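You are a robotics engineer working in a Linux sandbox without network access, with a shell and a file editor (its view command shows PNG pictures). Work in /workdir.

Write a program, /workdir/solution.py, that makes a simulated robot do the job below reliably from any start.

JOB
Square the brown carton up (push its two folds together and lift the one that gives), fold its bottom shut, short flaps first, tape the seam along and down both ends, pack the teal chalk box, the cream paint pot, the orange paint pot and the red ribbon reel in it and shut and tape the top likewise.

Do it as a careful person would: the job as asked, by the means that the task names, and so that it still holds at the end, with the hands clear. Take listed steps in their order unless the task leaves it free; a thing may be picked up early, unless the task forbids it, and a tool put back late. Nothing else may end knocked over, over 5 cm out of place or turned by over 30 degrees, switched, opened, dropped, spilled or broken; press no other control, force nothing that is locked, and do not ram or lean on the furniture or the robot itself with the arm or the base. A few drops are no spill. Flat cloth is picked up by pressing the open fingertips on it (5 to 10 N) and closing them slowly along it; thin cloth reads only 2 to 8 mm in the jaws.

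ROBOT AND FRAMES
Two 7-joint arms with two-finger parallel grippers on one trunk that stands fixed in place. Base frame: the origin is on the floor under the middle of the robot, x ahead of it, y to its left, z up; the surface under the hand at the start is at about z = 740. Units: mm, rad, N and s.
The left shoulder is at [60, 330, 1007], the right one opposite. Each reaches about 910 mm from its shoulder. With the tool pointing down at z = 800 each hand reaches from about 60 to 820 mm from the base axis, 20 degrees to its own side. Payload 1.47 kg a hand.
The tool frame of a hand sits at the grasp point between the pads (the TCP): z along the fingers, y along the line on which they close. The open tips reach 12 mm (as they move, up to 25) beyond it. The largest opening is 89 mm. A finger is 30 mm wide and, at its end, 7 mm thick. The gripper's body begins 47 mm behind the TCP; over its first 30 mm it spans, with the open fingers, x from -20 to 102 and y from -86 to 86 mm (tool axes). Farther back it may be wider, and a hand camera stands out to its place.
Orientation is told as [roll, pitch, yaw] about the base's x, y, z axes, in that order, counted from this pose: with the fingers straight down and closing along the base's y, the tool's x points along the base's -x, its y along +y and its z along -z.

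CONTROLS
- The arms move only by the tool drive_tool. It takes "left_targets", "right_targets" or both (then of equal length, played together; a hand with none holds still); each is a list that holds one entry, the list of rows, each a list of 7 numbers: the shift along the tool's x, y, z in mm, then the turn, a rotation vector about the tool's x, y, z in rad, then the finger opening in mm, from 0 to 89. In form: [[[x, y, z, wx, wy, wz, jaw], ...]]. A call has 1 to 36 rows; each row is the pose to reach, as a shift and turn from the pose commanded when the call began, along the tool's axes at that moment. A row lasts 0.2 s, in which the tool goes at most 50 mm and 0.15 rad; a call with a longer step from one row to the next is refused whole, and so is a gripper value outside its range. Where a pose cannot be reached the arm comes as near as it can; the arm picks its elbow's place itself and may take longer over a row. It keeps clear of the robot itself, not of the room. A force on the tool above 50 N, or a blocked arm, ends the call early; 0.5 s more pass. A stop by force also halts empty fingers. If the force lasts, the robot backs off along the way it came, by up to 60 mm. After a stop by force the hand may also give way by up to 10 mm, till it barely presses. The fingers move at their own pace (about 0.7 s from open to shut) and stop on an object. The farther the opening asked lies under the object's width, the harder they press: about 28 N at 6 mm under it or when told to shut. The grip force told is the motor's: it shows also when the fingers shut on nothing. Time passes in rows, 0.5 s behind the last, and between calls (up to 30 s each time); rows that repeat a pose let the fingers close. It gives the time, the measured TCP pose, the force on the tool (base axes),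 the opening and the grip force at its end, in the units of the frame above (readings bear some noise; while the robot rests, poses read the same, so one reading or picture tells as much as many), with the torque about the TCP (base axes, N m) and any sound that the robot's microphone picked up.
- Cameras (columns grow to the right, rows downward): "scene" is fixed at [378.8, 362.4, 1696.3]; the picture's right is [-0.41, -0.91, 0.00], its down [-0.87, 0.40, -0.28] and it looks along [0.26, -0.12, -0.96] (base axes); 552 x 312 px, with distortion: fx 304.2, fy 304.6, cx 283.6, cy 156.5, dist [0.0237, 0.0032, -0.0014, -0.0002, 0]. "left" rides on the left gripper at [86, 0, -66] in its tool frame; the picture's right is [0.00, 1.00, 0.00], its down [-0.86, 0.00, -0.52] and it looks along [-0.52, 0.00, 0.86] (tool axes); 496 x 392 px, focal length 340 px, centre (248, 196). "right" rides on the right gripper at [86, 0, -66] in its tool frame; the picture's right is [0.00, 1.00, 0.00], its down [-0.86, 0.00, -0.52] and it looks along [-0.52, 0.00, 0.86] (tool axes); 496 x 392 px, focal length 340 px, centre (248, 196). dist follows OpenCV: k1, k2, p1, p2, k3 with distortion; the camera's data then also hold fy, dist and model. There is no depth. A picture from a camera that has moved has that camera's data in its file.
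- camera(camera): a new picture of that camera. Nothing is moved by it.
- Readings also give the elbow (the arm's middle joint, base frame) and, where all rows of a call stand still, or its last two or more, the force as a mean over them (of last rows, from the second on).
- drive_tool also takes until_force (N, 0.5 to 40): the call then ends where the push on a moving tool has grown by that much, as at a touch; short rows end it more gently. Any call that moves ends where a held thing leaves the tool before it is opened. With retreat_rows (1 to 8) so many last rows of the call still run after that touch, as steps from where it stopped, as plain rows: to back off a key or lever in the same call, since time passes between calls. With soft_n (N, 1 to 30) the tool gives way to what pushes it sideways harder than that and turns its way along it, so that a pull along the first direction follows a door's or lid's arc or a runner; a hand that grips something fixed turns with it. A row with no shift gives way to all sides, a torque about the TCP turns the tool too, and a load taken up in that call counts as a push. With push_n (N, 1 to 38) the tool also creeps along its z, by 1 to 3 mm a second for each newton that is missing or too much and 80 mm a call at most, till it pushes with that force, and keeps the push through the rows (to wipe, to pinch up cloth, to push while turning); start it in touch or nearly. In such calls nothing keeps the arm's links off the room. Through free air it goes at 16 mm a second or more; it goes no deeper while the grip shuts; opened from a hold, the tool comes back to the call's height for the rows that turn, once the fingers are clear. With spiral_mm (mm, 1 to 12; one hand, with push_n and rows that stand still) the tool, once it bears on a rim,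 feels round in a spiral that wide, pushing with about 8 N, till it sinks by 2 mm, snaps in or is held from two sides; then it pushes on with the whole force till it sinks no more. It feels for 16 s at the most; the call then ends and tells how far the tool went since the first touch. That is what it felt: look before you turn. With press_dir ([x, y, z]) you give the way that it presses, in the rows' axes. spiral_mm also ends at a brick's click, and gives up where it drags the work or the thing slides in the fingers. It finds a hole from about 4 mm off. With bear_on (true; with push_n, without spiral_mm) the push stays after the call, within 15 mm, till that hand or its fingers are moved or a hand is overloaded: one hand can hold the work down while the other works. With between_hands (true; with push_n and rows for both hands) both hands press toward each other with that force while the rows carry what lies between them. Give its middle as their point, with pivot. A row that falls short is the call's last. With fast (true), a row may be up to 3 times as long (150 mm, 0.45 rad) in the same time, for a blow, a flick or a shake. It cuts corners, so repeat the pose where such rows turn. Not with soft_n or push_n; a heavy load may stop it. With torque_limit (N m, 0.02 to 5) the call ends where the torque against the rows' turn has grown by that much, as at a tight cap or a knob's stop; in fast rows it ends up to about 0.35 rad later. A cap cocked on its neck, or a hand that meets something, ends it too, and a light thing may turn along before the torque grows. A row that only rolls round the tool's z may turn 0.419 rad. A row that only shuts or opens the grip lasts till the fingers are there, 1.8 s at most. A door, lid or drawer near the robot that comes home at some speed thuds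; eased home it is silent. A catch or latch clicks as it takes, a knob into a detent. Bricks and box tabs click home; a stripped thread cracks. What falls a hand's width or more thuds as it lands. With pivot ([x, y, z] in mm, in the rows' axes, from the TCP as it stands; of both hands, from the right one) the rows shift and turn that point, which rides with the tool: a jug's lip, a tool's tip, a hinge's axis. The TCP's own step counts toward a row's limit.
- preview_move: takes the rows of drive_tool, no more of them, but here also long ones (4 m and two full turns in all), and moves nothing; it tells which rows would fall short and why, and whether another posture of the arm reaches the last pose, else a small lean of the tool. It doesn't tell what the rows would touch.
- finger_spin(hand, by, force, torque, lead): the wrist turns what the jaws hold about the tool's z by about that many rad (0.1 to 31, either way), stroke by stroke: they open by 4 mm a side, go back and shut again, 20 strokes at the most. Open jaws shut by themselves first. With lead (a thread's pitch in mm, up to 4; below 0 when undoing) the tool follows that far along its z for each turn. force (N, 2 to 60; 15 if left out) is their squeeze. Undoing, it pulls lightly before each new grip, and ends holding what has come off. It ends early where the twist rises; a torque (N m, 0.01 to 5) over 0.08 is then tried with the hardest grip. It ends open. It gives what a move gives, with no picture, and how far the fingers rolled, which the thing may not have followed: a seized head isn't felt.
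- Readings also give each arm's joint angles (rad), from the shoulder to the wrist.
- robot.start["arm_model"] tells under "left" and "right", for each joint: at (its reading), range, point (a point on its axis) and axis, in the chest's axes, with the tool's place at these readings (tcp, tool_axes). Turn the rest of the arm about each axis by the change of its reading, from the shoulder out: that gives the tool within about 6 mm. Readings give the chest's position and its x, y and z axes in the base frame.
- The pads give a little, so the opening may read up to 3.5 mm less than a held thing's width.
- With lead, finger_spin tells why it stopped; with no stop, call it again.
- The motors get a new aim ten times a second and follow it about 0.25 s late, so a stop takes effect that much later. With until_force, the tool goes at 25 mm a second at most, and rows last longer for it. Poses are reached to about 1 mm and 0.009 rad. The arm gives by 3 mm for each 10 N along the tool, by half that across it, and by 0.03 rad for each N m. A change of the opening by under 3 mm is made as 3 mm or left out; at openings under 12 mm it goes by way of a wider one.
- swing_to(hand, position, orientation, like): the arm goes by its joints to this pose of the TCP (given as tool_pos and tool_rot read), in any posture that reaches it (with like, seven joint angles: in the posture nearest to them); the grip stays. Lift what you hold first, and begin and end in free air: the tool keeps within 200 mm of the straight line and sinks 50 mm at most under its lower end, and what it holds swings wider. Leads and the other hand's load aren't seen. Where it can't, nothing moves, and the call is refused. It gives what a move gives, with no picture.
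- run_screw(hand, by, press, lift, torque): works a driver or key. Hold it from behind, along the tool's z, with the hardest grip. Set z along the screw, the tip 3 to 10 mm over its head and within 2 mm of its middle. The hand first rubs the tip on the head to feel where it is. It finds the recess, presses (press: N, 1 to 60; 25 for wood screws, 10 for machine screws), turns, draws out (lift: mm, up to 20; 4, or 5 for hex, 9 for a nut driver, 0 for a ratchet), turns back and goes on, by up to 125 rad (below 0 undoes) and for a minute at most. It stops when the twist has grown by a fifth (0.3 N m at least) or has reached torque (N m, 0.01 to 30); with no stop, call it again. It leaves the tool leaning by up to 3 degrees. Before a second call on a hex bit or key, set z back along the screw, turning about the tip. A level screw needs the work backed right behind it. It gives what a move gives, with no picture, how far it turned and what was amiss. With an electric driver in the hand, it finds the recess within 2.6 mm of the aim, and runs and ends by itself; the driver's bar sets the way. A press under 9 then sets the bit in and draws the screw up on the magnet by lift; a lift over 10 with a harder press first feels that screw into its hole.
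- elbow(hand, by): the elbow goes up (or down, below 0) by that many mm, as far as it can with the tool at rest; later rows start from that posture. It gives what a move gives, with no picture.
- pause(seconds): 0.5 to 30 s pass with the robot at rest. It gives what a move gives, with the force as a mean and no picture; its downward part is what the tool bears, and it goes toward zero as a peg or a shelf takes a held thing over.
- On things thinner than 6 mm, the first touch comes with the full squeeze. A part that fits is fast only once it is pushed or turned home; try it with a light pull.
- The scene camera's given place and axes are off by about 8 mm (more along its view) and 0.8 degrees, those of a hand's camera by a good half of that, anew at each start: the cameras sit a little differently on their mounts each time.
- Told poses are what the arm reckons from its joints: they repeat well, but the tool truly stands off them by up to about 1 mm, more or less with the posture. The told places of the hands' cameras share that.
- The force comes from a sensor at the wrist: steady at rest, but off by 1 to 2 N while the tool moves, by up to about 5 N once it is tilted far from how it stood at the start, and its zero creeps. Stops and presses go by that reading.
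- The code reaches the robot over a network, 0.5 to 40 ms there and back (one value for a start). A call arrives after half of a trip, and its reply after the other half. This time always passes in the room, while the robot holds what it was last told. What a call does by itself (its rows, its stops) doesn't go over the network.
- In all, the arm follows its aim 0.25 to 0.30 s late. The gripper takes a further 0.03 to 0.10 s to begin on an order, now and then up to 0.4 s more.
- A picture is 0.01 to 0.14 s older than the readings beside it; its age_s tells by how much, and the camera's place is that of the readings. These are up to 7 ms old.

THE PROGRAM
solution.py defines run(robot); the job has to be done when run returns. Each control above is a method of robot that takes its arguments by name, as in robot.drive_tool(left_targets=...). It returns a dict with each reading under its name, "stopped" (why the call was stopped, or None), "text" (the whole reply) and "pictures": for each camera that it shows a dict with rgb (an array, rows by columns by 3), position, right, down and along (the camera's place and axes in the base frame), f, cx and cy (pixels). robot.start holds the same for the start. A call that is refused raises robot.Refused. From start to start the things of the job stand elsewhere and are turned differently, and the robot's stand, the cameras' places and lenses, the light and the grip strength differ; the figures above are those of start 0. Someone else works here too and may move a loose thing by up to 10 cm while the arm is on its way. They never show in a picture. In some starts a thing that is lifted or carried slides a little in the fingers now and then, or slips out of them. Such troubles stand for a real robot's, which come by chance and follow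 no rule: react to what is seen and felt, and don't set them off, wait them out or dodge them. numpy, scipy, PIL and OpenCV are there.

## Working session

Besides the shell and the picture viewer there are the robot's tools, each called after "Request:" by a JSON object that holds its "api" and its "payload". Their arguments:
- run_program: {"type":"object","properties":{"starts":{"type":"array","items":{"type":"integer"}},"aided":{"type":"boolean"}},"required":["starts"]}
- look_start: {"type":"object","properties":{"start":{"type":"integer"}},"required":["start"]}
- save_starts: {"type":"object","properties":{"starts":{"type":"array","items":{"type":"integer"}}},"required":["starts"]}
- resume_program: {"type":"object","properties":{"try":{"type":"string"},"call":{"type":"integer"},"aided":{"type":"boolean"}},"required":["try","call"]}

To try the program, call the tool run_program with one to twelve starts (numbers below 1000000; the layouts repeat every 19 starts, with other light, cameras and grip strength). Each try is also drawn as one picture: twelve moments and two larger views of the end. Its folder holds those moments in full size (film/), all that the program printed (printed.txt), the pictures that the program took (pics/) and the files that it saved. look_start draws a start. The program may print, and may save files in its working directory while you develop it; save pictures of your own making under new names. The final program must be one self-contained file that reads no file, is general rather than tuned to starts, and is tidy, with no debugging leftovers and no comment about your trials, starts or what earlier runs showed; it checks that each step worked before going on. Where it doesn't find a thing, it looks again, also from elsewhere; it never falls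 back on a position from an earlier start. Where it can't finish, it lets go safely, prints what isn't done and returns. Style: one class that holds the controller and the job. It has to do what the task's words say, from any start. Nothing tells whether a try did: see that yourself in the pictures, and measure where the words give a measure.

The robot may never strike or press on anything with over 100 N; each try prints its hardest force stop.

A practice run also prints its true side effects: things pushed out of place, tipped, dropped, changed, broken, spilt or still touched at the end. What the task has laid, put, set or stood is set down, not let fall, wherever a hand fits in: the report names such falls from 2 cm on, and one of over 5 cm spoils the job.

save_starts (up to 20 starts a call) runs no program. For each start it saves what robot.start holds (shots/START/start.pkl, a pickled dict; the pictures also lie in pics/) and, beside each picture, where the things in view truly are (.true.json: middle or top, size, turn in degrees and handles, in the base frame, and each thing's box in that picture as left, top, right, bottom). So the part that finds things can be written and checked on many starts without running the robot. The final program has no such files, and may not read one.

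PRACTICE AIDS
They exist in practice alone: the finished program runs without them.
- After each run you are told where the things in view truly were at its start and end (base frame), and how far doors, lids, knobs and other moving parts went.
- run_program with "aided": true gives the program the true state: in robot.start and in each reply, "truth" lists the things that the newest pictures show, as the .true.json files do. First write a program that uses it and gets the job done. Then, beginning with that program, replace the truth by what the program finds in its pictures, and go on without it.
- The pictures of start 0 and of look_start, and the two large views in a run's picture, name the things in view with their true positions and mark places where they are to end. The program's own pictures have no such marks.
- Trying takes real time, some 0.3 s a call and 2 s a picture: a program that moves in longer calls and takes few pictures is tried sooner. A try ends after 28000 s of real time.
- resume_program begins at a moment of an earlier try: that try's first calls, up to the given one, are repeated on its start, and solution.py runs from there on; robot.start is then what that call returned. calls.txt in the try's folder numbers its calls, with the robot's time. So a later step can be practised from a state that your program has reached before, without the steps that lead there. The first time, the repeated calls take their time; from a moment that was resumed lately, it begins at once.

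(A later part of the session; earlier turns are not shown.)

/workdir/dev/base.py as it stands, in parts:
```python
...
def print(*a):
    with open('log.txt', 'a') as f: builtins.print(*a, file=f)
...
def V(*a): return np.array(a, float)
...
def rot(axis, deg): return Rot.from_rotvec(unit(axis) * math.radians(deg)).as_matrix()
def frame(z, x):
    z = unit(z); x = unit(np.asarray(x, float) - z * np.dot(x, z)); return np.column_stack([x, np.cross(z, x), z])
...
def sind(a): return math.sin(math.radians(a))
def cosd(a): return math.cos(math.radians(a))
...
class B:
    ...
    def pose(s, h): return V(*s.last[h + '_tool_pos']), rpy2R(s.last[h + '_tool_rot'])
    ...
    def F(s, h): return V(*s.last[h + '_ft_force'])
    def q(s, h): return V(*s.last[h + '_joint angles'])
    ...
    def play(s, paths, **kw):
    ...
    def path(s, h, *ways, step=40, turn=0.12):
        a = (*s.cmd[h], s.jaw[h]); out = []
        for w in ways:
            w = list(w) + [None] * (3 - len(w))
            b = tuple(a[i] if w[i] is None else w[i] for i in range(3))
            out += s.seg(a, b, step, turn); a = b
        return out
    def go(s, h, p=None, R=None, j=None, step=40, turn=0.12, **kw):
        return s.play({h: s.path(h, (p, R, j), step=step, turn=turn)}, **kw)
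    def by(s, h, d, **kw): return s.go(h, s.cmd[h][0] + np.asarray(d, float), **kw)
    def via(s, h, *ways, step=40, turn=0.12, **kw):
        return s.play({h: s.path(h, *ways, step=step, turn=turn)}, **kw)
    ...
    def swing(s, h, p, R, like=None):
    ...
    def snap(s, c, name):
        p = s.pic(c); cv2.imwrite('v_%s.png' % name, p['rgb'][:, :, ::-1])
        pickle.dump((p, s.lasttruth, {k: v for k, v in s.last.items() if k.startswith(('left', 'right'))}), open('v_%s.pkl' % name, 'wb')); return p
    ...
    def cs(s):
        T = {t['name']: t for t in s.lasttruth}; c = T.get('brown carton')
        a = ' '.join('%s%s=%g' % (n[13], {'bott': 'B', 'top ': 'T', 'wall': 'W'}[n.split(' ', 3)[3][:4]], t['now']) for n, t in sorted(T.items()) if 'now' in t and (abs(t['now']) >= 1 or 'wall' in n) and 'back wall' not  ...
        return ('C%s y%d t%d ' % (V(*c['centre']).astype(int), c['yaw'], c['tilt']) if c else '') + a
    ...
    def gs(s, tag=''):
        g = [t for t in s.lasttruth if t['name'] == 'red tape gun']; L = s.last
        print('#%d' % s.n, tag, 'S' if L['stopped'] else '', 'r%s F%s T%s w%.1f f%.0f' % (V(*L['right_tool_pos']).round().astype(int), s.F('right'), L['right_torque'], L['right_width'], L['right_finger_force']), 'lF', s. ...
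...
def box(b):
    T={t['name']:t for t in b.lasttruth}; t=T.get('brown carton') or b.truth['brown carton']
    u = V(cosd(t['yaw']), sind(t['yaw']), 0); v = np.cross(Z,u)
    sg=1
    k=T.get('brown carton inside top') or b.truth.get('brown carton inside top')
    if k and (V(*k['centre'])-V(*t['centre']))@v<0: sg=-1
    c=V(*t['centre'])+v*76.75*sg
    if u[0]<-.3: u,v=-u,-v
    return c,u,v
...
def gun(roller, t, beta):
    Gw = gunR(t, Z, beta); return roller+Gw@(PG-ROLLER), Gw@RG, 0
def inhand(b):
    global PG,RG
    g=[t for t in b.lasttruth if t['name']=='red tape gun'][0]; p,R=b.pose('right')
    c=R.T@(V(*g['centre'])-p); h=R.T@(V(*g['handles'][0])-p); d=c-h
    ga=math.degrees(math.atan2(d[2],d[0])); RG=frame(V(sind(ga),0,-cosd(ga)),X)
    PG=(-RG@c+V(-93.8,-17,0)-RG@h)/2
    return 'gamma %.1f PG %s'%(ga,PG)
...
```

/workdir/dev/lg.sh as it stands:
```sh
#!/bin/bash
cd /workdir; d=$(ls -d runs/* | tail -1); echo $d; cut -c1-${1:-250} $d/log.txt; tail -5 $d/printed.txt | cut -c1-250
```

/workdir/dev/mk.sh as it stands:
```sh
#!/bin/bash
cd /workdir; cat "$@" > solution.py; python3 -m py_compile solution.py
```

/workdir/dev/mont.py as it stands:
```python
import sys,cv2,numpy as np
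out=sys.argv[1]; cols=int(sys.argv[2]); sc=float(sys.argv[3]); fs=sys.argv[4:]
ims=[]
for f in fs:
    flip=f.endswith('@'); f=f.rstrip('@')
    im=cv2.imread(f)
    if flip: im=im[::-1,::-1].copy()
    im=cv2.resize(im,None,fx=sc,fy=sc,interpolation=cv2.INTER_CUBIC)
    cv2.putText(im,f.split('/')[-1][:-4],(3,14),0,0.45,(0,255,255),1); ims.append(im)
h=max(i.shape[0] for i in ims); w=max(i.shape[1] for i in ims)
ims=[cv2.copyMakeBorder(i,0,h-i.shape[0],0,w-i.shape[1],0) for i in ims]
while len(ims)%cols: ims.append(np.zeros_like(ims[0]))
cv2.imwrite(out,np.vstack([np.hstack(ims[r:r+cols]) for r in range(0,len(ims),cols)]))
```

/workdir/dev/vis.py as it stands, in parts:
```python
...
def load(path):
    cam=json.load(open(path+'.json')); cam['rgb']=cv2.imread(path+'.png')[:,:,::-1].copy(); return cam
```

View /workdir/pics/m.png

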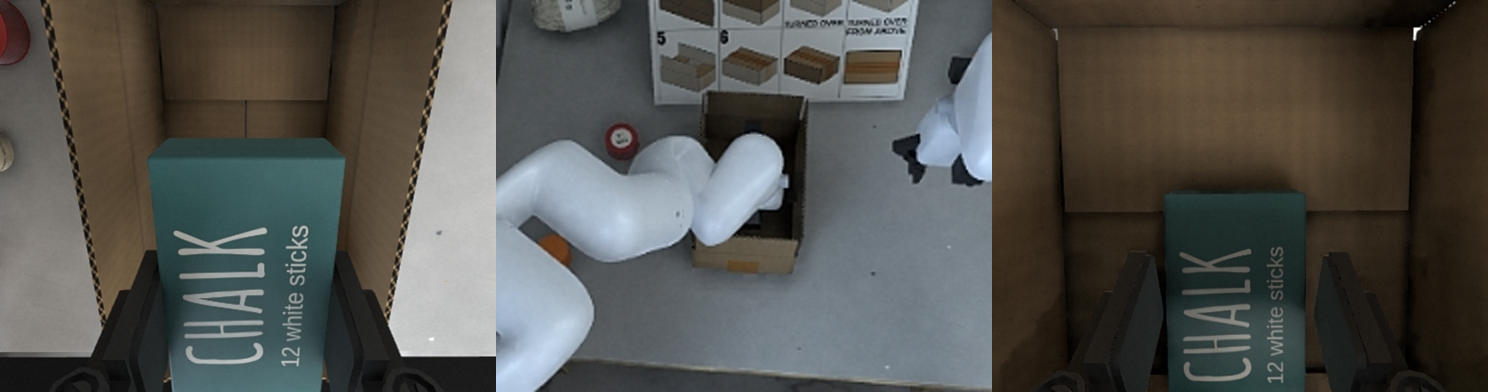

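```bash
cd /workdir
cat > dev/e24.py <<'E'
def run(robot):
    b = B(robot); b.jaw={h:60 for h in H}; b.snap('scene','0')
    b.go('right',V(450,-200,1050),frame(-Z,X))
    def tool(d,lean): return frame(-Z*cosd(lean)+d*sind(lean),d)   # lean>0: away from the camera
    b.swing('left',V(480,200,1050),tool(X,0))
    def cen():
        c,u,v=box(b); return V(c[0],c[1],0),u,v
    for psi,lean,w,z,x0 in ((30,0,60,777,-10),(30,10,60,777,-10),(0,0,44,795,-10),(30,-15,54,795,-50),(0,-20,44,795,-50)):
        c,u,v=cen(); d=u*cosd(psi)+v*sind(psi); R=tool(d,lean); p=c+u*x0
        b.via('left',(p+Z*985,R,w),(p+Z*z,),step=25); c1,u1,_=cen(); print('CASE',psi,lean,w,'in: moved',c1-c,b.F('left'))
        for nm,dv in (('+v',v*16),('-v',-v*16),('+u',u*45),('-u',-u*75)):
            c,u,v=cen(); p=c+u*x0+Z*z
            b.via('left',(p,),(p+dv,),step=4); c1,u1,v1=cen(); q=b.pose('left')[0]-c1
            print(nm,'tcp in carton u %.1f v %.1f'%(q@u1,q@v1),'yaw %.0f'%math.degrees(math.atan2(u1[1],u1[0])),b.F('left'),b.cs())
            b.go('left',c1+u1*x0+Z*z,tool(u1*cosd(psi)+v1*sind(psi),lean),step=8)
        b.by('left',Z*(985-z),step=25)
E
dev/mk.sh dev/base.py dev/e24.py
```

```text
(no output)
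```

Request:
{"api": "resume_program", "payload": {"try": "033_start1", "call": 195, "aided": true}}

```text
start 1: the program crashed; ended at 367 s after 6 calls; force stops 0; side effects: none; picture: runs/036_start1/film.png
truly, at the start (base frame, mm): brown carton middle [499.0, 70.0, 742.0], turned -95.0 degrees; teal chalk box middle [579.0, 355.0, 752.0], turned 55.0 degrees; brown carton inside top [457.0, 73.0, 819.0], turned -95.0 degrees; cream paint pot middle [490.0, 285.0, 767.0], turned 79.0 degrees; orange paint pot middle [388.0, 333.0, 767.0], turned 154.0 degrees; red ribbon reel middle [592.0, 251.0, 755.0], turned 109.0 degrees; brown carton back wall middle [487.0, -80.0, 751.0], turned to 178.0 degrees (shut 90.0, open 0.0); brown carton back bottom flap middle [401.0, -73.0, 751.0], turned to 0.0 degrees (shut 90.0, open 0.0); brown carton back top flap middle [573.0, -87.0, 751.0], turned to 0.0 degrees (shut 90.0, open 0.0); brown carton front bottom flap middle [413.0, 76.0, 742.0], turned to -0.0 degrees (shut 90.0, open 0.0); brown carton left wall middle [502.0, 105.0, 748.0], turned to 2.0 degrees (shut 90.0, open 0.0); brown carton left bottom flap middle [420.0, 111.0, 748.0], turned to 0.0 degrees (shut 90.0, open 0.0); brown carton front top flap middle [585.0, 63.0, 742.0], turned to -0.0 degrees (shut 90.0, open 0.0); red tape gun middle [459.0, -300.0, 769.0], turned 14.0 degrees; brown carton left top flap middle [584.0, 98.0, 748.0], turned to 0.0 degrees (shut 90.0, open 0.0); carton leaflet middle [784.0, 4.0, 873.0], turned -85.0 degrees
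truly, at the end (base frame, mm): brown carton middle [501.0, -36.0, 790.0], turned 180.0 degrees; teal chalk box middle [579.0, 355.0, 752.0], turned 55.0 degrees; cream paint pot middle [490.0, 285.0, 767.0], turned 79.0 degrees; brown carton front top flap middle [501.0, -36.0, 876.0], turned to -0.0 degrees (shut 90.0, open 0.0); brown carton right top flap middle [389.0, 41.0, 872.0], turned to 0.1 degrees (shut 90.0, open 0.0); brown carton left top flap middle [613.0, 40.0, 872.0], turned to 0.0 degrees (shut 90.0, open 0.0); brown carton front bottom flap middle [501.0, 2.0, 742.0], turned to 90.2 degrees (shut 90.0, open 0.0); brown carton right wall middle [389.0, 41.0, 790.0], turned to 89.8 degrees (shut 90.0, open 0.0); brown carton back top flap middle [501.0, 117.0, 876.0], turned to 0.6 degrees (shut 90.0, open 0.0); brown carton left wall middle [613.0, 40.0, 790.0], turned to 89.8 degrees (shut 90.0, open 0.0); brown carton right bottom flap middle [427.0, 41.0, 746.0], turned to 89.9 degrees (shut 90.0, open 0.0); brown carton left bottom flap middle [575.0, 40.0, 746.0], turned to 89.9 degrees (shut 90.0, open 0.0); brown carton back wall middle [501.0, 117.0, 790.0], turned to 90.2 degrees (shut 90.0, open 0.0); brown carton back bottom flap middle [501.0, 79.0, 742.0], turned to 90.2 degrees (shut 90.0, open 0.0); carton leaflet middle [784.0, 4.0, 873.0], turned -85.0 degrees; red tape gun middle [777.0, -373.0, 767.0], turned 178.0 degrees
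truly, parts that move: brown carton back wall turns from 90 (shut) to 0 (open) degrees: 178 at the start, 90.2 to 178 on the way, 90.2 at the end; brown carton back bottom flap turns from 90 (shut) to 0 (open) degrees: 0 at the start, 0 to 90.2 on the way, 90.2 at the end; brown carton back top flap turns from 90 (shut) to 0 (open) degrees: 0 at the start, 0 to 0.6 on the way, 0.6 at the end; brown carton front bottom flap turns from 90 (shut) to 0 (open) degrees: -0 at the start, -0 to 90.2 on the way, 90.2 at the end; brown carton left wall turns from 90 (shut) to 0 (open) degrees: 2 at the start, 2 to 89.8 on the way, 89.8 at the end; brown carton left bottom flap turns from 90 (shut) to 0 (open) degrees: 0 at the start, 0 to 89.9 on the way, 89.9 at the end; brown carton front top flap turns from 90 (shut) to 0 (open) degrees: -0 at the start, -0 to -0 on the way, -0 at the end; brown carton left top flap turns from 90 (shut) to 0 (open) degrees: 0 at the start, 0 to 0 on the way, 0 at the end
Traceback (most recent call last):
  File "solution.py", line 227, in run
    b.via('left',(p,),(p+dv,),step=4); c1,u1,v1=cen(); q=b.pose('left')[0]-c1
    ~~~~~^^^^^^^^^^^^^^^^^^^^^^^^^^^^
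  File "solution.py", line 130, in via
    return s.play({h: s.path(h, *ways, step=step, turn=turn)}, **kw)
           ~~~~~~^^^^^^^^^^^^^^^^^^^^^^^^^^^^^^^^^^^^^^^^^^^^^^^^^^^
  File "solution.py", line 94, in play
    rep = s.take(s.r.drive_tool(**a, **kw))
                 ~~~~~~~~~~~~~~^^^^^^^^^^^
Refused: row 1 steps farther than a row can; nothing moved
```

```bash
cd /workdir; dev/lg.sh 95
```

```text
runs/036_start1
   OFF left [  0.    0.5 160.2] 0.005 q [0.66, 0.539, 0.187, 1.398, -0.098, 1.213, 1.375] ['lef
CASE 30 0 60 in: moved [0. 0. 0.] [ 0.7  0.3 -0.5]
   OFF left [ -0.1   0.4 141.4] 0.002 q [0.66, 0.539, 0.187, 1.396, -0.098, 1.215, 1.375] ['lef
    return self._answer()
           ~~~~~~~~~~~~^^
Refused: row 1 steps farther than a row can; nothing moved
```

```bash
cd /workdir; python3 - <<'E'
s=open('dev/base.py').read()
a=s.index("    sg=1\n"); b=s.index("    c=V(*t['centre'])+v*76.75*sg")
s=s[:a]+"""    sg=1 if np.mean([(V(*k['centre'])-V(*t['centre']))@v for n,k in T.items() if n.startswith('brown carton')] or [1])>=0 else -1
"""+s[b:]
open('dev/base.py','w').write(s)
import cv2,numpy as np
a=cv2.imread('runs/036_start1/v_0.png'); b=cv2.imread('runs/033_start1/v_b.png')
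cv2.imwrite('pics/m.png',np.hstack([b,a]))
import pickle
for r in ('033_start1/v_b','036_start1/v_0','035_start1/v_z'):
    p,T,L=pickle.load(open('runs/%s.pkl'%r,'rb')); print([t for t in T if 'gun' in t['name']])
E
dev/mk.sh dev/base.py dev/e24.py
```

```text
[]
[]
[{'name': 'red tape gun', 'centre': [778.0, -378.0, 767.0], 'size': [307.0, 125.0, 58.0], 'yaw': 176.0, 'tilt': 176, 'foot_top_z': [727.0, 808.0], 'handles': [[869.0, -401.0, 761.0]]}]
```

View /workdir/pics/m.png

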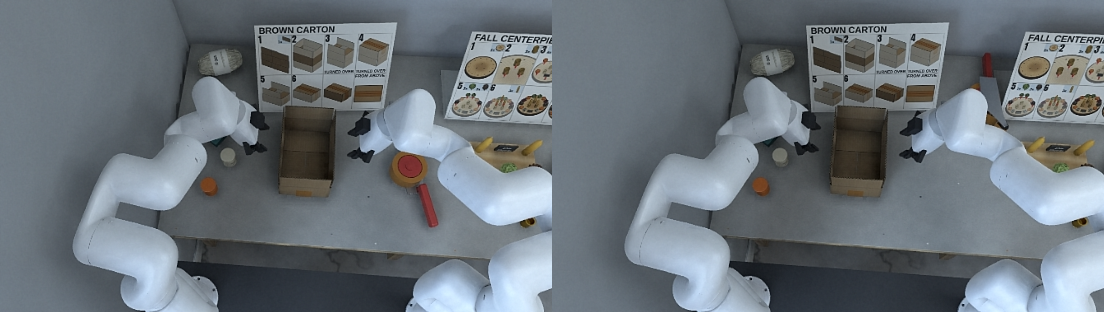

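```bash
cd /workdir; ls runs/034_start1 runs/034_start1/film runs/036_start1/film | head -60; sed -n '160,180p' runs/034_start1/calls.txt | tr '\n' ';'; echo;  sed -n '160,180p' runs/033_start1/calls.txt | tr '\n' ';'; head -12 runs/033_start1/log.txt | cut -c1-220
```

```text
runs/034_start1:
calls.txt
film
film.png
log.txt
pics
printed.txt
solution.py
v_0.pkl
v_0.png
v_teal0.pkl
v_teal0.png
v_teal1.pkl
v_teal1.png

runs/034_start1/film:
00_291s.png
01_306s.png
02_306s.png
03_324s.png
04_341s.png
05_341s.png
06_356s.png
07_356s.png
08_356s.png
09_375s.png
10_375s.png
11_375s.png

runs/036_start1/film:
00_356s.png
01_356s.png
02_356s.png
03_356s.png
04_356s.png
05_356s.png
06_356s.png
07_356s.png
08_356s.png
09_356s.png
10_367s.png
11_367s.png
160 280.6 s drive_tool;161 282.2 s drive_tool;162 283.7 s drive_tool;163 285.3 s drive_tool;164 288.8 s drive_tool;165 290.6 s drive_tool;166 291.5 s drive_tool;167 291.5 s camera;168 294.9 s drive_tool;169 297.0 s drive_tool;170 302.2 s drive_tool;171 304.4 s drive_tool;172 306.3 s drive_tool;173 307.5 s drive_tool;174 311.2 s drive_tool;175 313.0 s drive_tool;176 315.2 s drive_tool;177 318.6 s swing_to;178 321.4 s drive_tool;179 323.6 s drive_tool;180 324.7 s drive_tool;
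160 280.6 s drive_tool;161 282.2 s drive_tool;162 283.7 s drive_tool;163 285.3 s drive_tool;164 288.8 s drive_tool;165 290.6 s drive_tool;166 291.5 s drive_tool;167 291.5 s camera;168 294.9 s drive_tool;169 297.0 s drive_tool;170 302.2 s drive_tool;171 304.3 s drive_tool;172 306.3 s drive_tool;173 307.2 s drive_tool;174 311.2 s drive_tool;175 313.2 s drive_tool;176 315.3 s drive_tool;177 318.7 s swing_to;178 321.6 s drive_tool;179 323.0 s drive_tool;180 324.1 s drive_tool;gamma 44.7 PG [-68.4 -17.2  -3.1]
#4 over  r[ 442 -321 1022] F[-0.2 -0.7 -4.3] T[-0.05, 0.3, 0.05] w22.0 f20 lF [ 0.2 -0.2 -0.3] ([499.0, -289.0, 996.0], 13.0, 25, [[421.0, -326.0, 1036.0]])
gamma 44.9 PG [-67.8 -17.6  -3.4] [0.6, -0.7, -0.5, 2.5, -0.4, 0.9, 0.1]
#6 touch  r[ 426 -326  849] F[-0.8 -0.8 -0.4] T[-0.06, -0.31, -0.01] w22.0 f19 lF [ 0.4 -0.1 -0.1] ([483.0, -294.0, 824.0], 14.0, 23, [[404.0, -331.0, 862.0]])
#8 flat  r[ 400 -332  770] F[-2.6 -0.2  6.7] T[0.09, -0.09, 0.0] w22.0 f6 lF [0.1 0.4 0. ] ([457.0, -300.0, 769.0], 14.0, 0, [[371.0, -339.0, 769.0]])
#10 free  r[ 400 -332  969] F[-0.1 -0.1 -0.1] T[0.03, -0.01, 0.01] w44.9 f0 lF [ 0.7  0.  -0.1] ([457.0, -300.0, 769.0], 14.0, 0, [[371.0, -339.0, 769.0]])
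#12 beside  l[522 174 872] F[ 0.9  0.8 -0.1] w60 | r[433 -59 871] F[ 0.4 -1.1  0.2] w60 | C[460 -18 864] y-21 t90 bB=90.3 fB=90.2 lB=90 lW=89.8 rB=90 rW=89.8
[0.5, 0.0, -0.4, 2.5, 2.0, 0.7, -0.6] [-0.8, -0.9, 1.8, 2.8, 0.1, -0.5, 2.9]
#14 squeeze  l[514 152 872] F[ 3.5  7.8 -0.2] w60 | r[443 -37 871] F[-3.1 -8.   1.4] w60 | C[462 -19 864] y-21 t90 bB=90.3 fB=90.2 lB=90 lW=89.8 rB=90 rW=89.8
#15 turned  l[538 141 931] F[ 0.5  7.1 -0.9] w60 | r[539 -61 931] F[-1.  -7.6 -0.5] w60 | C[532 -37 920] y-19 t90 bB=90.3 fB=90.2 lB=90 lW=89.8 rB=90 rW=89.8
[0.3, 0.6, -0.3, 1.4, 0.6, 1.7, 1.7] [-0.1, 0.7, 0.5, 1.4, 0.3, 1.6, 2.0]
#16 low  l[539 141 869] F[ 0.5  6.9 -0.6] w60 | r[539 -61 868] F[-0.3 -7.6 -0.8] w60 | C[532 -37 857] y-4 t90 bB=90.3 fB=90.2 lB=90 lW=89.8 rB=90 rW=89.8
```

View /workdir/runs/034_start1/film.png

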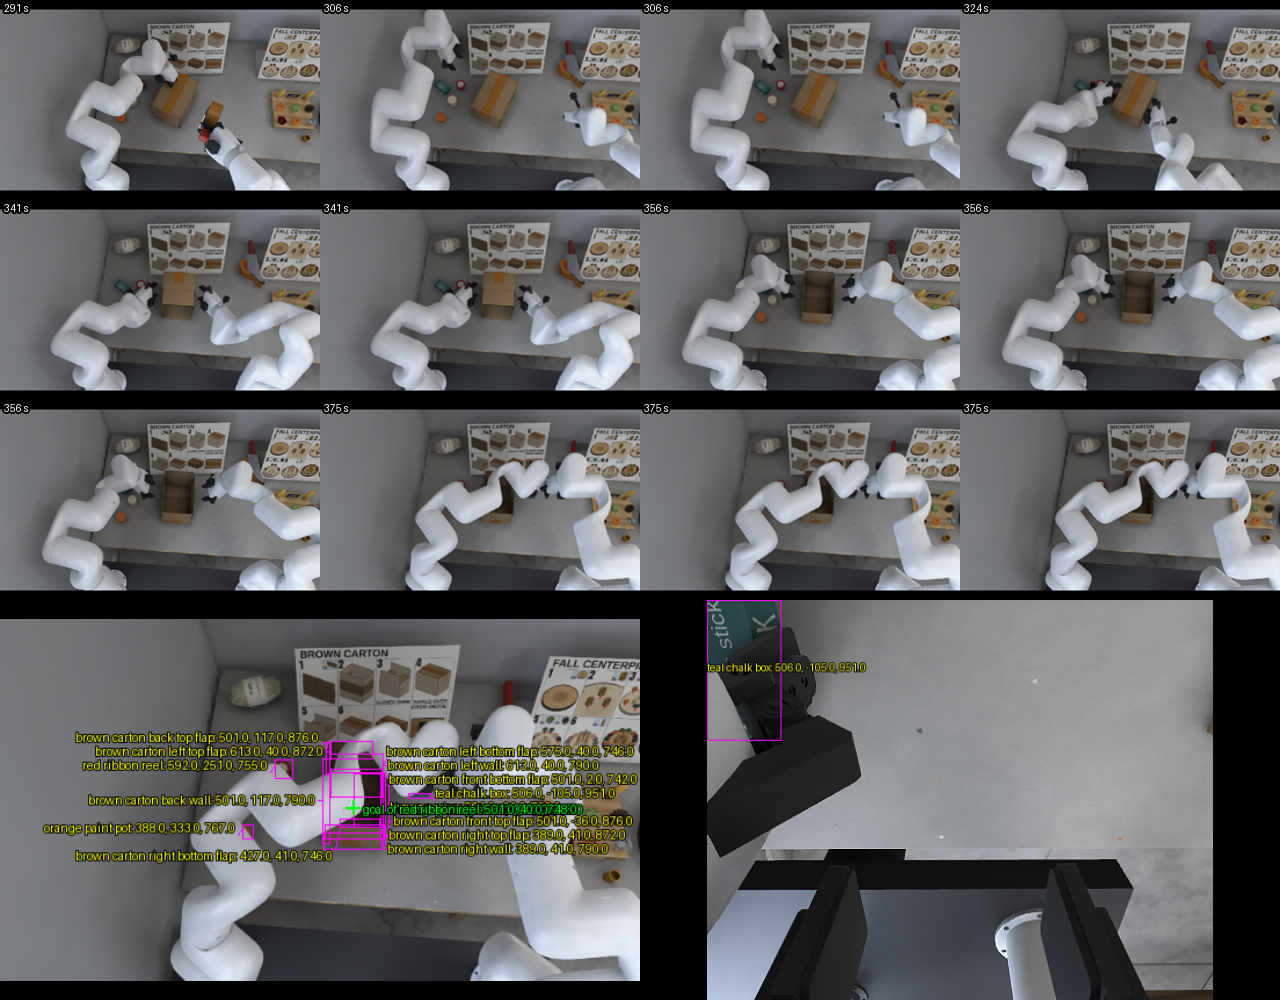

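```bash
cd /workdir; cat > dev/e25.py <<'E'
def run(robot):
    b = B(robot); b.snap('scene','0'); b.snap('right','r'); b.gs('now'); print(robot.start['text'][:600])
    print(inhand(b))
    G = rot(Z, 14); o=V(459,-300,769); R=G@frame(V(sind(20),0,-cosd(20)),X); p=o+G@V(-65,-17,0); nose=o+G@V(150,-17,-29)
    arc=lambda a: nose+rot(G@Y,a)@(p-nose)
    b.go('right',arc(27),step=20); b.gs('27'); print(inhand(b))
    for a in (26,25,24,23,22):
        b.go('right',arc(a),step=3); b.gs(a); print(inhand(b))
E
dev/mk.sh dev/base.py dev/e25.py
```

```text
(no output)
```

Request:
{"api": "resume_program", "payload": {"try": "033_start1", "call": 170, "aided": true}}

```text
start 1: the program crashed; ended at 302 s after 2 calls; force stops 0; side effects: none; picture: runs/037_start1/film.png
truly, at the start (base frame, mm): brown carton middle [499.0, 70.0, 742.0], turned -95.0 degrees; teal chalk box middle [579.0, 355.0, 752.0], turned 55.0 degrees; brown carton inside top [457.0, 73.0, 819.0], turned -95.0 degrees; cream paint pot middle [490.0, 285.0, 767.0], turned 79.0 degrees; orange paint pot middle [388.0, 333.0, 767.0], turned 154.0 degrees; red ribbon reel middle [592.0, 251.0, 755.0], turned 109.0 degrees; brown carton back wall middle [487.0, -80.0, 751.0], turned to 178.0 degrees (shut 90.0, open 0.0); brown carton back bottom flap middle [401.0, -73.0, 751.0], turned to 0.0 degrees (shut 90.0, open 0.0); brown carton back top flap middle [573.0, -87.0, 751.0], turned to 0.0 degrees (shut 90.0, open 0.0); brown carton front bottom flap middle [413.0, 76.0, 742.0], turned to -0.0 degrees (shut 90.0, open 0.0); brown carton left wall middle [502.0, 105.0, 748.0], turned to 2.0 degrees (shut 90.0, open 0.0); brown carton left bottom flap middle [420.0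, 111.0, 748.0], turned to 0.0 degrees (shut 90.0, open 0.0); brown carton front top flap middle [585.0, 63.0, 742.0], turned to -0.0 degrees (shut 90.0, open 0.0); red tape gun middle [459.0, -300.0, 769.0], turned 14.0 degrees; brown carton left top flap middle [584.0, 98.0, 748.0], turned to 0.0 degrees (shut 90.0, open 0.0); carton leaflet middle [784.0, 4.0, 873.0], turned -85.0 degrees
truly, at the end (base frame, mm): brown carton middle [460.0, -18.0, 864.0], turned -21.0 degrees; teal chalk box middle [579.0, 355.0, 752.0], turned 55.0 degrees; brown carton inside top [488.0, 54.0, 906.0], turned -21.0 degrees; cream paint pot middle [490.0, 285.0, 767.0], turned 79.0 degrees; orange paint pot middle [388.0, 333.0, 767.0], turned 154.0 degrees; red ribbon reel middle [592.0, 251.0, 755.0], turned 109.0 degrees; brown carton back bottom flap middle [503.0, 90.0, 912.0], turned to 90.3 degrees (shut 90.0, open 0.0); brown carton back wall middle [517.0, 125.0, 864.0], turned to 90.2 degrees (shut 90.0, open 0.0); brown carton left bottom flap middle [420.0, 81.0, 908.0], turned to 90.0 degrees (shut 90.0, open 0.0); brown carton right bottom flap middle [557.0, 27.0, 908.0], turned to 90.0 degrees (shut 90.0, open 0.0); brown carton front bottom flap middle [474.0, 18.0, 912.0], turned to 90.2 degrees (shut 90.0, open 0.0); red rose pick middle [425.0, -507.0, 777.0], turned -27.0 degrees; orange pumpkin pick middle [500.0, -508.0, 782.0], turned -121.0 degrees; brown carton left wall middle [385.0, 95.0, 864.0], turned to 89.8 degrees (shut 90.0, open 0.0); yellow taper candle middle [572.0, -508.0, 807.0], turned -90.0 degrees; brown carton right wall middle [593.0, 13.0, 864.0], turned to 89.8 degrees (shut 90.0, open 0.0)
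truly, parts that move: brown carton back wall turns from 90 (shut) to 0 (open) degrees: 178 at the start, 90.2 to 178 on the way, 90.2 at the end; brown carton back bottom flap turns from 90 (shut) to 0 (open) degrees: 0 at the start, 0 to 90.3 on the way, 90.3 at the end; brown carton back top flap turns from 90 (shut) to 0 (open) degrees: 0 at the start, 0 to 0 on the way, 0 at the end; brown carton front bottom flap turns from 90 (shut) to 0 (open) degrees: -0 at the start, -0 to 90.2 on the way, 90.2 at the end; brown carton left wall turns from 90 (shut) to 0 (open) degrees: 2 at the start, 2 to 89.8 on the way, 89.8 at the end; brown carton left bottom flap turns from 90 (shut) to 0 (open) degrees: 0 at the start, 0 to 90 on the way, 90 at the end; brown carton front top flap turns from 90 (shut) to 0 (open) degrees: -0 at the start, -0 to -0 on the way, -0 at the end; brown carton left top flap turns from 90 (shut) to 0 (open) degrees: 0 at the start, 0 to 0 on the way, 0 at the end
Traceback (most recent call last):
  File "solution.py", line 215, in run
    print(inhand(b))
          ~~~~~~^^^
  File "solution.py", line 187, in inhand
    g=[t for t in b.lasttruth if t['name']=='red tape gun'][0]; p,R=b.pose('right')
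      ~~~~~~~~~~~~~~~~~~~~~~~~~~~~~~~~~~~~~~~~~~~~~~~~~~~~~^^^
IndexError: list index out of range
```

```bash
cd /workdir; dev/lg.sh 250
```

```text
runs/037_start1
#2 now  r[ 442 -323 1022] F[ 0.1 -0.6 -0.4] T[0.08, 0.01, 0.04] w0.0 f16 lF [ 0.  -0.1  0. ] []
clock: 302.1
left_tool_pos: [558.4, 240.7, 1084.5]
left_tool_rot: [0.003, -0.175, -1.936]
left_ft_force: [0.0, -0.1, 0.0]
left_torque: [0.02, -0.01, -0.01]
left_width: 60.1
left_finger_force: 0.1
left_joint angles: [0.358, 0.138, -0.288, 1.543, 0.208, 1.515, 1.262]
left_elbow: [149.9, 312.0, 1290.0]
right_tool_pos: [441.6, -323.1, 1022.1]
right_tool_rot: [0.004, 0.344, -2.898]
right_ft_force: [0.1, -0.6, -0.4]
right_torque: [0.08, 0.01, 0.04]
right_width: 0.0
right_finger_force: 15.8
right_joint angles: [0.599, -0.686, -0.524, 2.512, -0.36, 0.922, 0.051]
right_elbow: [-50.0, -436.0, 1263.0]
ri
          ~~~~~~^^^
  File "solution.py", line 187, in inhand
    g=[t for t in b.lasttruth if t['name']=='red tape gun'][0]; p,R=b.pose('right')
      ~~~~~~~~~~~~~~~~~~~~~~~~~~~~~~~~~~~~~~~~~~~~~~~~~~~~~^^^
IndexError: list index out of range
```

```bash
cd /workdir; ls runs/037_start1/film; python3 dev/mont.py pics/m.png 3 1 $(ls runs/037_start1/film/* | sed -n '1p;4p;7p;9p;10p;12p'); python3 - <<'E'
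import pickle
p,T,L=pickle.load(open('/workdir/runs/037_start1/v_0.pkl','rb')); print(L)
E
cat > dev/e25.py <<'E'
def run(robot):
    b = B(robot); print(robot.start['text'][-700:]); b.snap('right','r'); b.gs('now'); b.snap('scene','0')
    c,u,v=box(b); yaw=b.truth['brown carton']['yaw']; b.snap('right','r'); print(inhand(b))
    G = rot(Z, 14); o=V(459,-300,769); R=G@frame(V(sind(20),0,-cosd(20)),X); p=o+G@V(-65,-17,0); nose=o+G@V(150,-17,-29)
    arc=lambda a: nose+rot(G@Y,a)@(p-nose)
    for tgt in (gun(V(450,-150,980),-u,85),(arc(30)+Z*150,R)):
        P=b.path('right',tgt,turn=.1)
        for i in range(0,len(P),5):
            r=b.play({'right':P[i:i+5]}); b.gs(i)
            try: print(inhand(b))
            except: pass
E
dev/mk.sh dev/base.py dev/e25.py
```

```text
00_291s.png
01_291s.png
02_291s.png
03_302s.png
04_302s.png
05_302s.png
06_302s.png
07_302s.png
08_302s.png
09_302s.png
10_302s.png
11_302s.png
{'left_tool_pos': [558.4, 240.7, 1084.5], 'left_tool_rot': [0.003, -0.175, -1.936], 'left_ft_force': [0.0, -0.1, 0.0], 'left_torque': [0.02, -0.01, -0.01], 'left_width': 60.1, 'left_finger_force': 0.1, 'left_joint angles': [0.358, 0.138, -0.288, 1.543, 0.208, 1.515, 1.262], 'left_elbow': [149.9, 312.0, 1290.0], 'right_tool_pos': [441.6, -323.1, 1022.1], 'right_tool_rot': [0.004, 0.344, -2.898], 'right_ft_force': [0.1, -0.6, -0.4], 'right_torque': [0.08, 0.01, 0.04], 'right_width': 0.0, 'right_finger_force': 15.8, 'right_joint angles': [0.599, -0.686, -0.524, 2.512, -0.36, 0.922, 0.051], 'right_elbow': [-50.0, -436.0, 1263.0], "right joints allow a turn about the tool's z of": [4.189, -3.665]}
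```

View /workdir/pics/m.png

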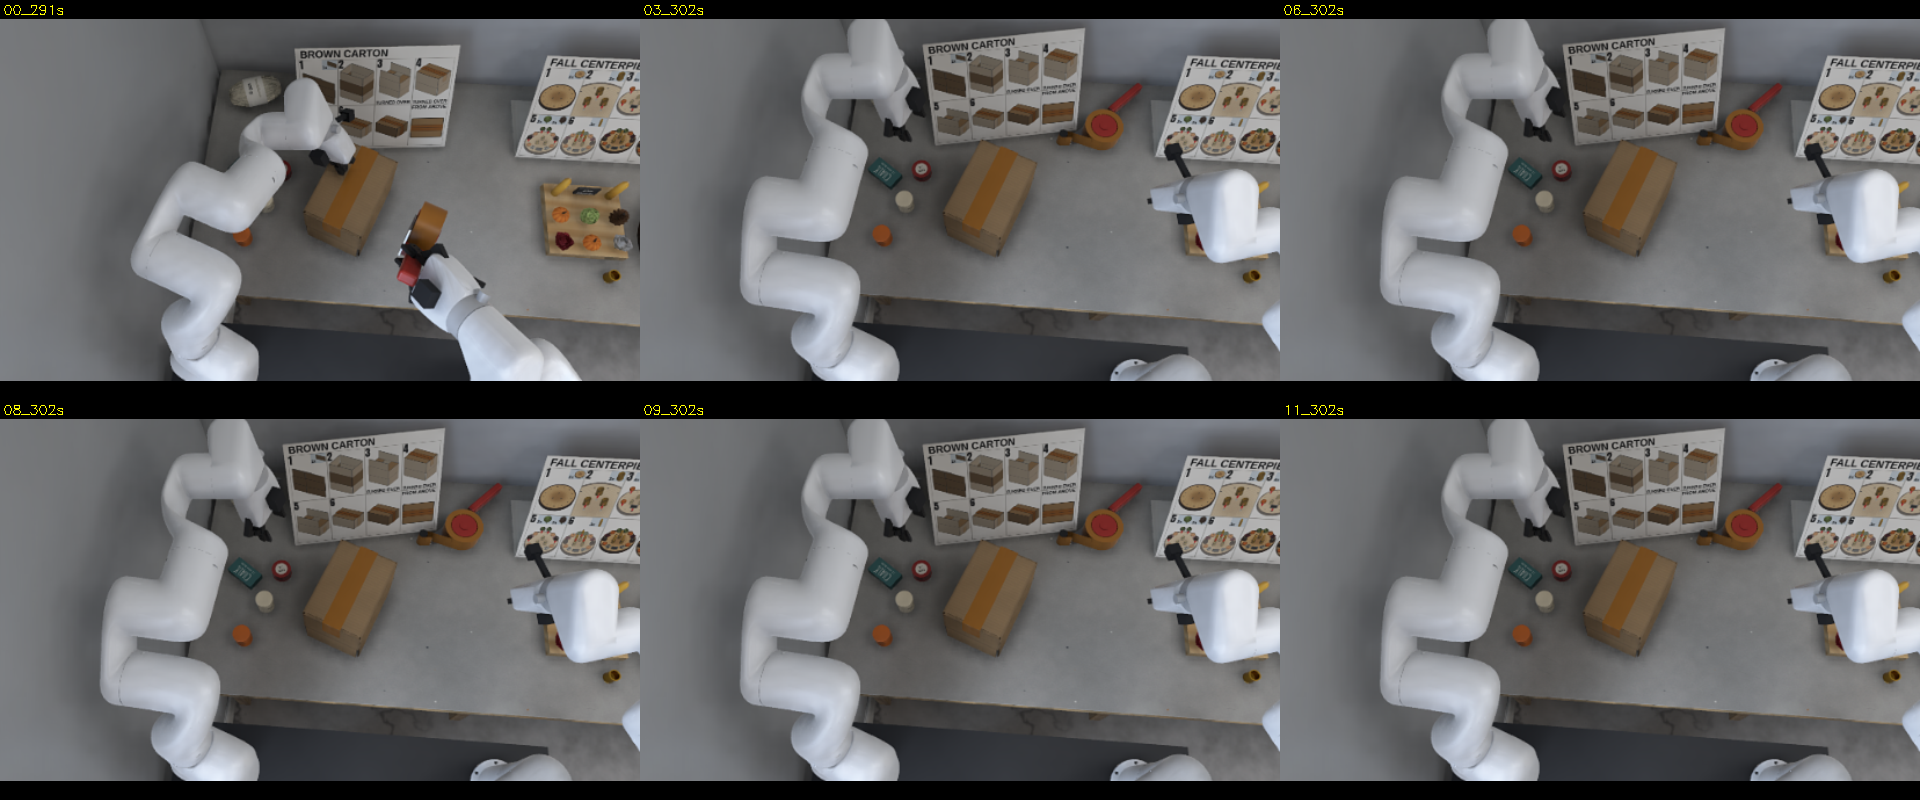

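Request:
{"api": "resume_program", "payload": {"try": "033_start1", "call": 168, "aided": true}}

```text
start 1: the program crashed; ended at 295 s after 2 calls; force stops 0; side effects: tape gun is still touched; picture: runs/038_start1/film.png
truly, at the start (base frame, mm): brown carton middle [499.0, 70.0, 742.0], turned -95.0 degrees; teal chalk box middle [579.0, 355.0, 752.0], turned 55.0 degrees; brown carton inside top [457.0, 73.0, 819.0], turned -95.0 degrees; cream paint pot middle [490.0, 285.0, 767.0], turned 79.0 degrees; orange paint pot middle [388.0, 333.0, 767.0], turned 154.0 degrees; red ribbon reel middle [592.0, 251.0, 755.0], turned 109.0 degrees; brown carton back wall middle [487.0, -80.0, 751.0], turned to 178.0 degrees (shut 90.0, open 0.0); brown carton back bottom flap middle [401.0, -73.0, 751.0], turned to 0.0 degrees (shut 90.0, open 0.0); brown carton back top flap middle [573.0, -87.0, 751.0], turned to 0.0 degrees (shut 90.0, open 0.0); brown carton front bottom flap middle [413.0, 76.0, 742.0], turned to -0.0 degrees (shut 90.0, open 0.0); brown carton left wall middle [502.0, 105.0, 748.0], turned to 2.0 degrees (shut 90.0, open 0.0); brown carton left bottom flap middle [420.0, 111.0, 748.0], turned to 0.0 degrees (shut 90.0, open 0.0); brown carton front top flap middle [585.0, 63.0, 742.0], turned to -0.0 degrees (shut 90.0, open 0.0); red tape gun middle [459.0, -300.0, 769.0], turned 14.0 degrees; brown carton left top flap middle [584.0, 98.0, 748.0], turned to 0.0 degrees (shut 90.0, open 0.0); carton leaflet middle [784.0, 4.0, 873.0], turned -85.0 degrees
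truly, at the end (base frame, mm): brown carton middle [460.0, -18.0, 864.0], turned -21.0 degrees; teal chalk box middle [579.0, 355.0, 752.0], turned 55.0 degrees; brown carton inside top [488.0, 54.0, 906.0], turned -21.0 degrees; cream paint pot middle [490.0, 285.0, 767.0], turned 79.0 degrees; orange paint pot middle [388.0, 333.0, 767.0], turned 154.0 degrees; red ribbon reel middle [592.0, 251.0, 755.0], turned 109.0 degrees; red tape gun middle [301.0, -85.0, 1116.0], turned -21.0 degrees; brown carton back bottom flap middle [503.0, 90.0, 912.0], turned to 90.3 degrees (shut 90.0, open 0.0); brown carton back wall middle [517.0, 125.0, 864.0], turned to 90.2 degrees (shut 90.0, open 0.0); brown carton left bottom flap middle [420.0, 81.0, 908.0], turned to 90.0 degrees (shut 90.0, open 0.0); brown carton right bottom flap middle [557.0, 27.0, 908.0], turned to 90.0 degrees (shut 90.0, open 0.0); brown carton front bottom flap middle [474.0, 18.0, 912.0], turned to 90.2 degrees (shut 90.0, open 0.0); brown carton left wall middle [385.0, 95.0, 864.0], turned to 89.8 degrees (shut 90.0, open 0.0); brown carton right wall middle [593.0, 13.0, 864.0], turned to 89.8 degrees (shut 90.0, open 0.0); brown carton left top flap middle [385.0, 95.0, 782.0], turned to 0.0 degrees (shut 90.0, open 0.0); brown carton front top flap middle [460.0, -18.0, 778.0], turned to -0.0 degrees (shut 90.0, open 0.0)
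truly, parts that move: brown carton back wall turns from 90 (shut) to 0 (open) degrees: 178 at the start, 90.2 to 178 on the way, 90.2 at the end; brown carton back bottom flap turns from 90 (shut) to 0 (open) degrees: 0 at the start, 0 to 90.3 on the way, 90.3 at the end; brown carton back top flap turns from 90 (shut) to 0 (open) degrees: 0 at the start, 0 to 0 on the way, 0 at the end; brown carton front bottom flap turns from 90 (shut) to 0 (open) degrees: -0 at the start, -0 to 90.2 on the way, 90.2 at the end; brown carton left wall turns from 90 (shut) to 0 (open) degrees: 2 at the start, 2 to 89.8 on the way, 89.8 at the end; brown carton left bottom flap turns from 90 (shut) to 0 (open) degrees: 0 at the start, 0 to 90 on the way, 90 at the end; brown carton front top flap turns from 90 (shut) to 0 (open) degrees: -0 at the start, -0 to -0 on the way, -0 at the end; brown carton left top flap turns from 90 (shut) to 0 (open) degrees: 0 at the start, 0 to 0 on the way, 0 at the end
Traceback (most recent call last):
  File "solution.py", line 215, in run
    c,u,v=box(b); yaw=b.truth['brown carton']['yaw']; b.snap('right','r'); print(inhand(b))
          ~~~^^^
  File "solution.py", line 178, in box
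    sg=1 if np.mean([(V(*k['centre'])-V(*t['centre']))@v for n,k in T.items() if n.startswith('brown carton')] or [1])>=0 else -1
                         ~^^^^^^^^^^
KeyError: 'centre'
```

```bash
cd /workdir; dev/lg.sh 200; ls runs/038_start1/pics | head -3; head -c 600 runs/033_start1/calls.txt
```

```text
runs/038_start1
: [0.003, -0.175, -1.936]
left_ft_force: [0.3, -0.1, -0.3]
left_torque: [0.01, 0.02, -0.01]
left_width: 60.1
left_finger_force: 0.1
left_joint angles: [0.358, 0.138, -0.29, 1.543, 0.208, 1.515, 1.26]
left_elbow: [149.9, 312.0, 1290.0]
right_tool_pos: [249.1, -61.0, 1156.8]
right_tool_rot: [-0.878, -0.578, 1.768]
right_ft_force: [0.4, -0.6, -4.3]
right_torque: [0.19, 0.3, 0.09]
right_width: 22.4
right_finger_force: 20.2
right_joint angles: [0.466, -1.36, 0.478, 2.766, 0.45, 0.688, 2.295]
right_elbow: [-198.0, -433.0, 1114.0]
left joints allow a turn about the tool's z of: [4.363, -1.745]
chest position: [0.1, -0.1, 1007.1]
chest axes: [[1.0, 0.0, -0.0001], [0.0, 1.0, 0.0], [0.0001, 0.0, 1.0]]
#1 now  r[ 249  -61 1157] F[ 0.4 -0.6 -4.3] T[0.19, 0.3, 0.09] w22.4 f20 lF [ 0.3 -0.1 -0.3] ([301.0, -85.0, 1116.0], -21.0, 90, [[233.0, -58.0, 1177.0]])
          ~~~^^^
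  File "solution.py", line 178, in box
    sg=1 if np.mean([(V(*k['centre'])-V(*t['centre']))@v for n,k in T.items() if n.startswith('brown carton')] or [1])>=0 else -1
                         ~^^^^^^^^^^
KeyError: 'centre'
216_right.json
216_right.png
217_scene.json
1 2.0 s swing_to
2 4.1 s swing_to
3 5.5 s drive_tool
4 7.7 s drive_tool
5 10.0 s drive_tool
6 10.7 s drive_tool
7 11.5 s drive_tool
8 12.6 s drive_tool
9 14.5 s drive_tool
10 16.2 s drive_tool
11 17.6 s drive_tool
12 19.5 s drive_tool
13 20.5 s drive_tool
14 24.2 s drive_tool
15 27.0 s drive_tool
16 27.8 s drive_tool
17 30.9 s drive_tool
18 34.2 s drive_tool
19 37.9 s drive_tool
20 39.0 s drive_tool
21 40.5 s drive_tool
22 42.5 s drive_tool
23 44.0 s drive_tool
24 45.6 s drive_tool
25 47.1 s drive_tool
26 48.5 s drive_tool
27 49.4 s drive_tool
28 59.9 s pause
29 59.9 s preview_move
30 60.0 s c
```

```bash
cd /workdir; sed -i "s/for n,k in T.items() if n.startswith('brown carton')\]/for n,k in T.items() if n.startswith('brown carton') and 'centre' in k]/" dev/base.py; sed -i "s/print(robot.start\['text'\]\[-700:\]); //" dev/e25.py; dev/mk.sh dev/base.py dev/e25.py; python3 - <<'E'
import pickle
p,T,L=pickle.load(open('/workdir/runs/038_start1/v_0.pkl','rb'))
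for t in T[:30]:
    if 'centre' not in t or 'left bottom' in t['name']: print(t)
E
```

```text
{'name': 'brown carton inside', 'top': [488.0, 54.0, 906.0], 'size': [208.0, 138.0], 'yaw': -21.0}
{'name': 'brown carton left bottom flap', 'centre': [420.0, 81.0, 908.0], 'handles': [[457.0, 92.0, 908.0]], 'moves': 'turns', 'axis': [0.37, 0.93, 0.0], 'pivot': [385.0, 95.0, 908.0], 'now': 90.0, 'shut_open': [90.0, 0.0]}
```

Request:
{"api": "resume_program", "payload": {"try": "033_start1", "call": 168, "aided": true}}

```text
start 1: the program ran to its end; ended at 305 s after 10 calls; force stops 0; side effects: tape gun is still touched; picture: runs/039_start1/film.png
truly, at the start (base frame, mm): brown carton middle [499.0, 70.0, 742.0], turned -95.0 degrees; teal chalk box middle [579.0, 355.0, 752.0], turned 55.0 degrees; brown carton inside top [457.0, 73.0, 819.0], turned -95.0 degrees; cream paint pot middle [490.0, 285.0, 767.0], turned 79.0 degrees; orange paint pot middle [388.0, 333.0, 767.0], turned 154.0 degrees; red ribbon reel middle [592.0, 251.0, 755.0], turned 109.0 degrees; brown carton back wall middle [487.0, -80.0, 751.0], turned to 178.0 degrees (shut 90.0, open 0.0); brown carton back bottom flap middle [401.0, -73.0, 751.0], turned to 0.0 degrees (shut 90.0, open 0.0); brown carton back top flap middle [573.0, -87.0, 751.0], turned to 0.0 degrees (shut 90.0, open 0.0); brown carton front bottom flap middle [413.0, 76.0, 742.0], turned to -0.0 degrees (shut 90.0, open 0.0); brown carton left wall middle [502.0, 105.0, 748.0], turned to 2.0 degrees (shut 90.0, open 0.0); brown carton left bottom flap middle [420.0, 111.0, 748.0], turned to 0.0 degrees (shut 90.0, open 0.0); brown carton front top flap middle [585.0, 63.0, 742.0],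 turned to -0.0 degrees (shut 90.0, open 0.0); red tape gun middle [459.0, -300.0, 769.0], turned 14.0 degrees; brown carton left top flap middle [584.0, 98.0, 748.0], turned to 0.0 degrees (shut 90.0, open 0.0); carton leaflet middle [784.0, 4.0, 873.0], turned -85.0 degrees
truly, at the end (base frame, mm): brown carton middle [460.0, -18.0, 864.0], turned -21.0 degrees; teal chalk box middle [579.0, 355.0, 752.0], turned 55.0 degrees; brown carton inside top [488.0, 54.0, 906.0], turned -21.0 degrees; cream paint pot middle [490.0, 285.0, 767.0], turned 79.0 degrees; orange paint pot middle [388.0, 333.0, 767.0], turned 154.0 degrees; red ribbon reel middle [592.0, 251.0, 755.0], turned 109.0 degrees; red tape gun middle [499.0, -290.0, 997.0], turned 13.0 degrees; brown carton back bottom flap middle [503.0, 90.0, 912.0], turned to 90.3 degrees (shut 90.0, open 0.0); brown carton back wall middle [517.0, 125.0, 864.0], turned to 90.2 degrees (shut 90.0, open 0.0); brown carton left bottom flap middle [420.0, 81.0, 908.0], turned to 90.0 degrees (shut 90.0, open 0.0); brown carton right bottom flap middle [557.0, 27.0, 908.0], turned to 90.0 degrees (shut 90.0, open 0.0); brown carton front bottom flap middle [474.0, 18.0, 912.0], turned to 90.2 degrees (shut 90.0, open 0.0); red rose pick middle [425.0, -507.0, 777.0], turned -27.0 degrees; orange pumpkin pick middle [500.0, -508.0, 782.0], turned -121.0 degrees; brown carton left wall middle [385.0, 95.0, 864.0], turned to 89.8 degrees (shut 90.0, open 0.0); brown carton right wall middle [593.0, 13.0, 864.0], turned to 89.8 degrees (shut 90.0, open 0.0)
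truly, parts that move: brown carton back wall turns from 90 (shut) to 0 (open) degrees: 178 at the start, 90.2 to 178 on the way, 90.2 at the end; brown carton back bottom flap turns from 90 (shut) to 0 (open) degrees: 0 at the start, 0 to 90.3 on the way, 90.3 at the end; brown carton back top flap turns from 90 (shut) to 0 (open) degrees: 0 at the start, 0 to 0 on the way, 0 at the end; brown carton front bottom flap turns from 90 (shut) to 0 (open) degrees: -0 at the start, -0 to 90.2 on the way, 90.2 at the end; brown carton left wall turns from 90 (shut) to 0 (open) degrees: 2 at the start, 2 to 89.8 on the way, 89.8 at the end; brown carton left bottom flap turns from 90 (shut) to 0 (open) degrees: 0 at the start, 0 to 90 on the way, 90 at the end; brown carton front top flap turns from 90 (shut) to 0 (open) degrees: -0 at the start, -0 to -0 on the way, -0 at the end; brown carton left top flap turns from 90 (shut) to 0 (open) degrees: 0 at the start, 0 to 0 on the way, 0 at the end
```

```bash
cd /workdir; dev/lg.sh 200
```

```text
runs/039_start1
#1 now  r[ 249  -61 1157] F[ 0.4 -0.6 -4.3] T[0.19, 0.3, 0.09] w22.4 f20 lF [ 0.3 -0.1 -0.3] ([301.0, -85.0, 1116.0], -21.0, 90, [[233.0, -58.0, 1177.0]])
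gamma 44.7 PG [-68.  -17.6  -3.1]
#4 0  r[ 404 -127 1182] F[ 0.2 -0.4 -4.1] T[0.15, 0.21, 0.08] w22.0 f20 lF [ 0.3  0.  -0.1] ([435.0, -142.0, 1120.0], -20.0, 90, [[397.0, -128.0, 1206.0]])
gamma 45.0 PG [-68.5 -16.9  -3.5]
#5 5  r[ 465 -152 1192] F[ 0.2 -0.6 -4.3] T[0.16, 0.11, 0.05] w22.0 f20 lF [0.5 0.2 0. ] ([485.0, -163.0, 1125.0], -21.0, 90, [[462.0, -154.0, 1217.0]])
gamma 44.6 PG [-68.4 -16.9  -3.3]
#6 0  r[ 461 -189 1154] F[ 0.  -0.8 -4. ] T[0.19, 0.2, 0.02] w22.0 f20 lF [ 0.4  0.  -0.2] ([497.0, -204.0, 1096.0], -33.0, 79, [[454.0, -188.0, 1179.0]])
gamma 44.7 PG [-68.3 -17.   -3.6]
#7 5  r[ 455 -226 1117] F[ 0.5 -0.3 -4.7] T[0.14, 0.32, 0.04] w22.0 f20 lF [ 0.4 -0.3 -0.2] ([506.0, -235.0, 1070.0], -23.0, 64, [[443.0, -223.0, 1140.0]])
gamma 44.8 PG [-68.1 -16.9  -3.7]
#8 10  r[ 450 -262 1081] F[ 0.1 -0.8 -3.9] T[0.08, 0.36, 0.04] w22.0 f20 lF [ 0.4  0.  -0.5] ([510.0, -258.0, 1044.0], -10.0, 47, [[433.0, -260.0, 1100.0]])
gamma 44.8 PG [-68.1 -17.5  -3.1]
#9 15  r[ 445 -300 1044] F[ 0.  0. -4.] T[-0.11, 0.37, 0.02] w22.0 f20 lF [ 0.3  0.  -0.2] ([506.0, -278.0, 1016.0], 4.0, 31, [[425.0, -301.0, 1060.0]])
gamma 44.9 PG [-68.2 -17.6  -3.6]
#10 20  r[ 442 -322 1023] F[-0.4 -0.1 -4. ] T[-0.14, 0.26, 0.02] w22.0 f20 lF [0.1 0.  0. ] ([499.0, -290.0, 997.0], 13.0, 25, [[421.0, -326.0, 1036.0]])
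gamma 44.8 PG [-68.1 -17.3  -3.1]
```

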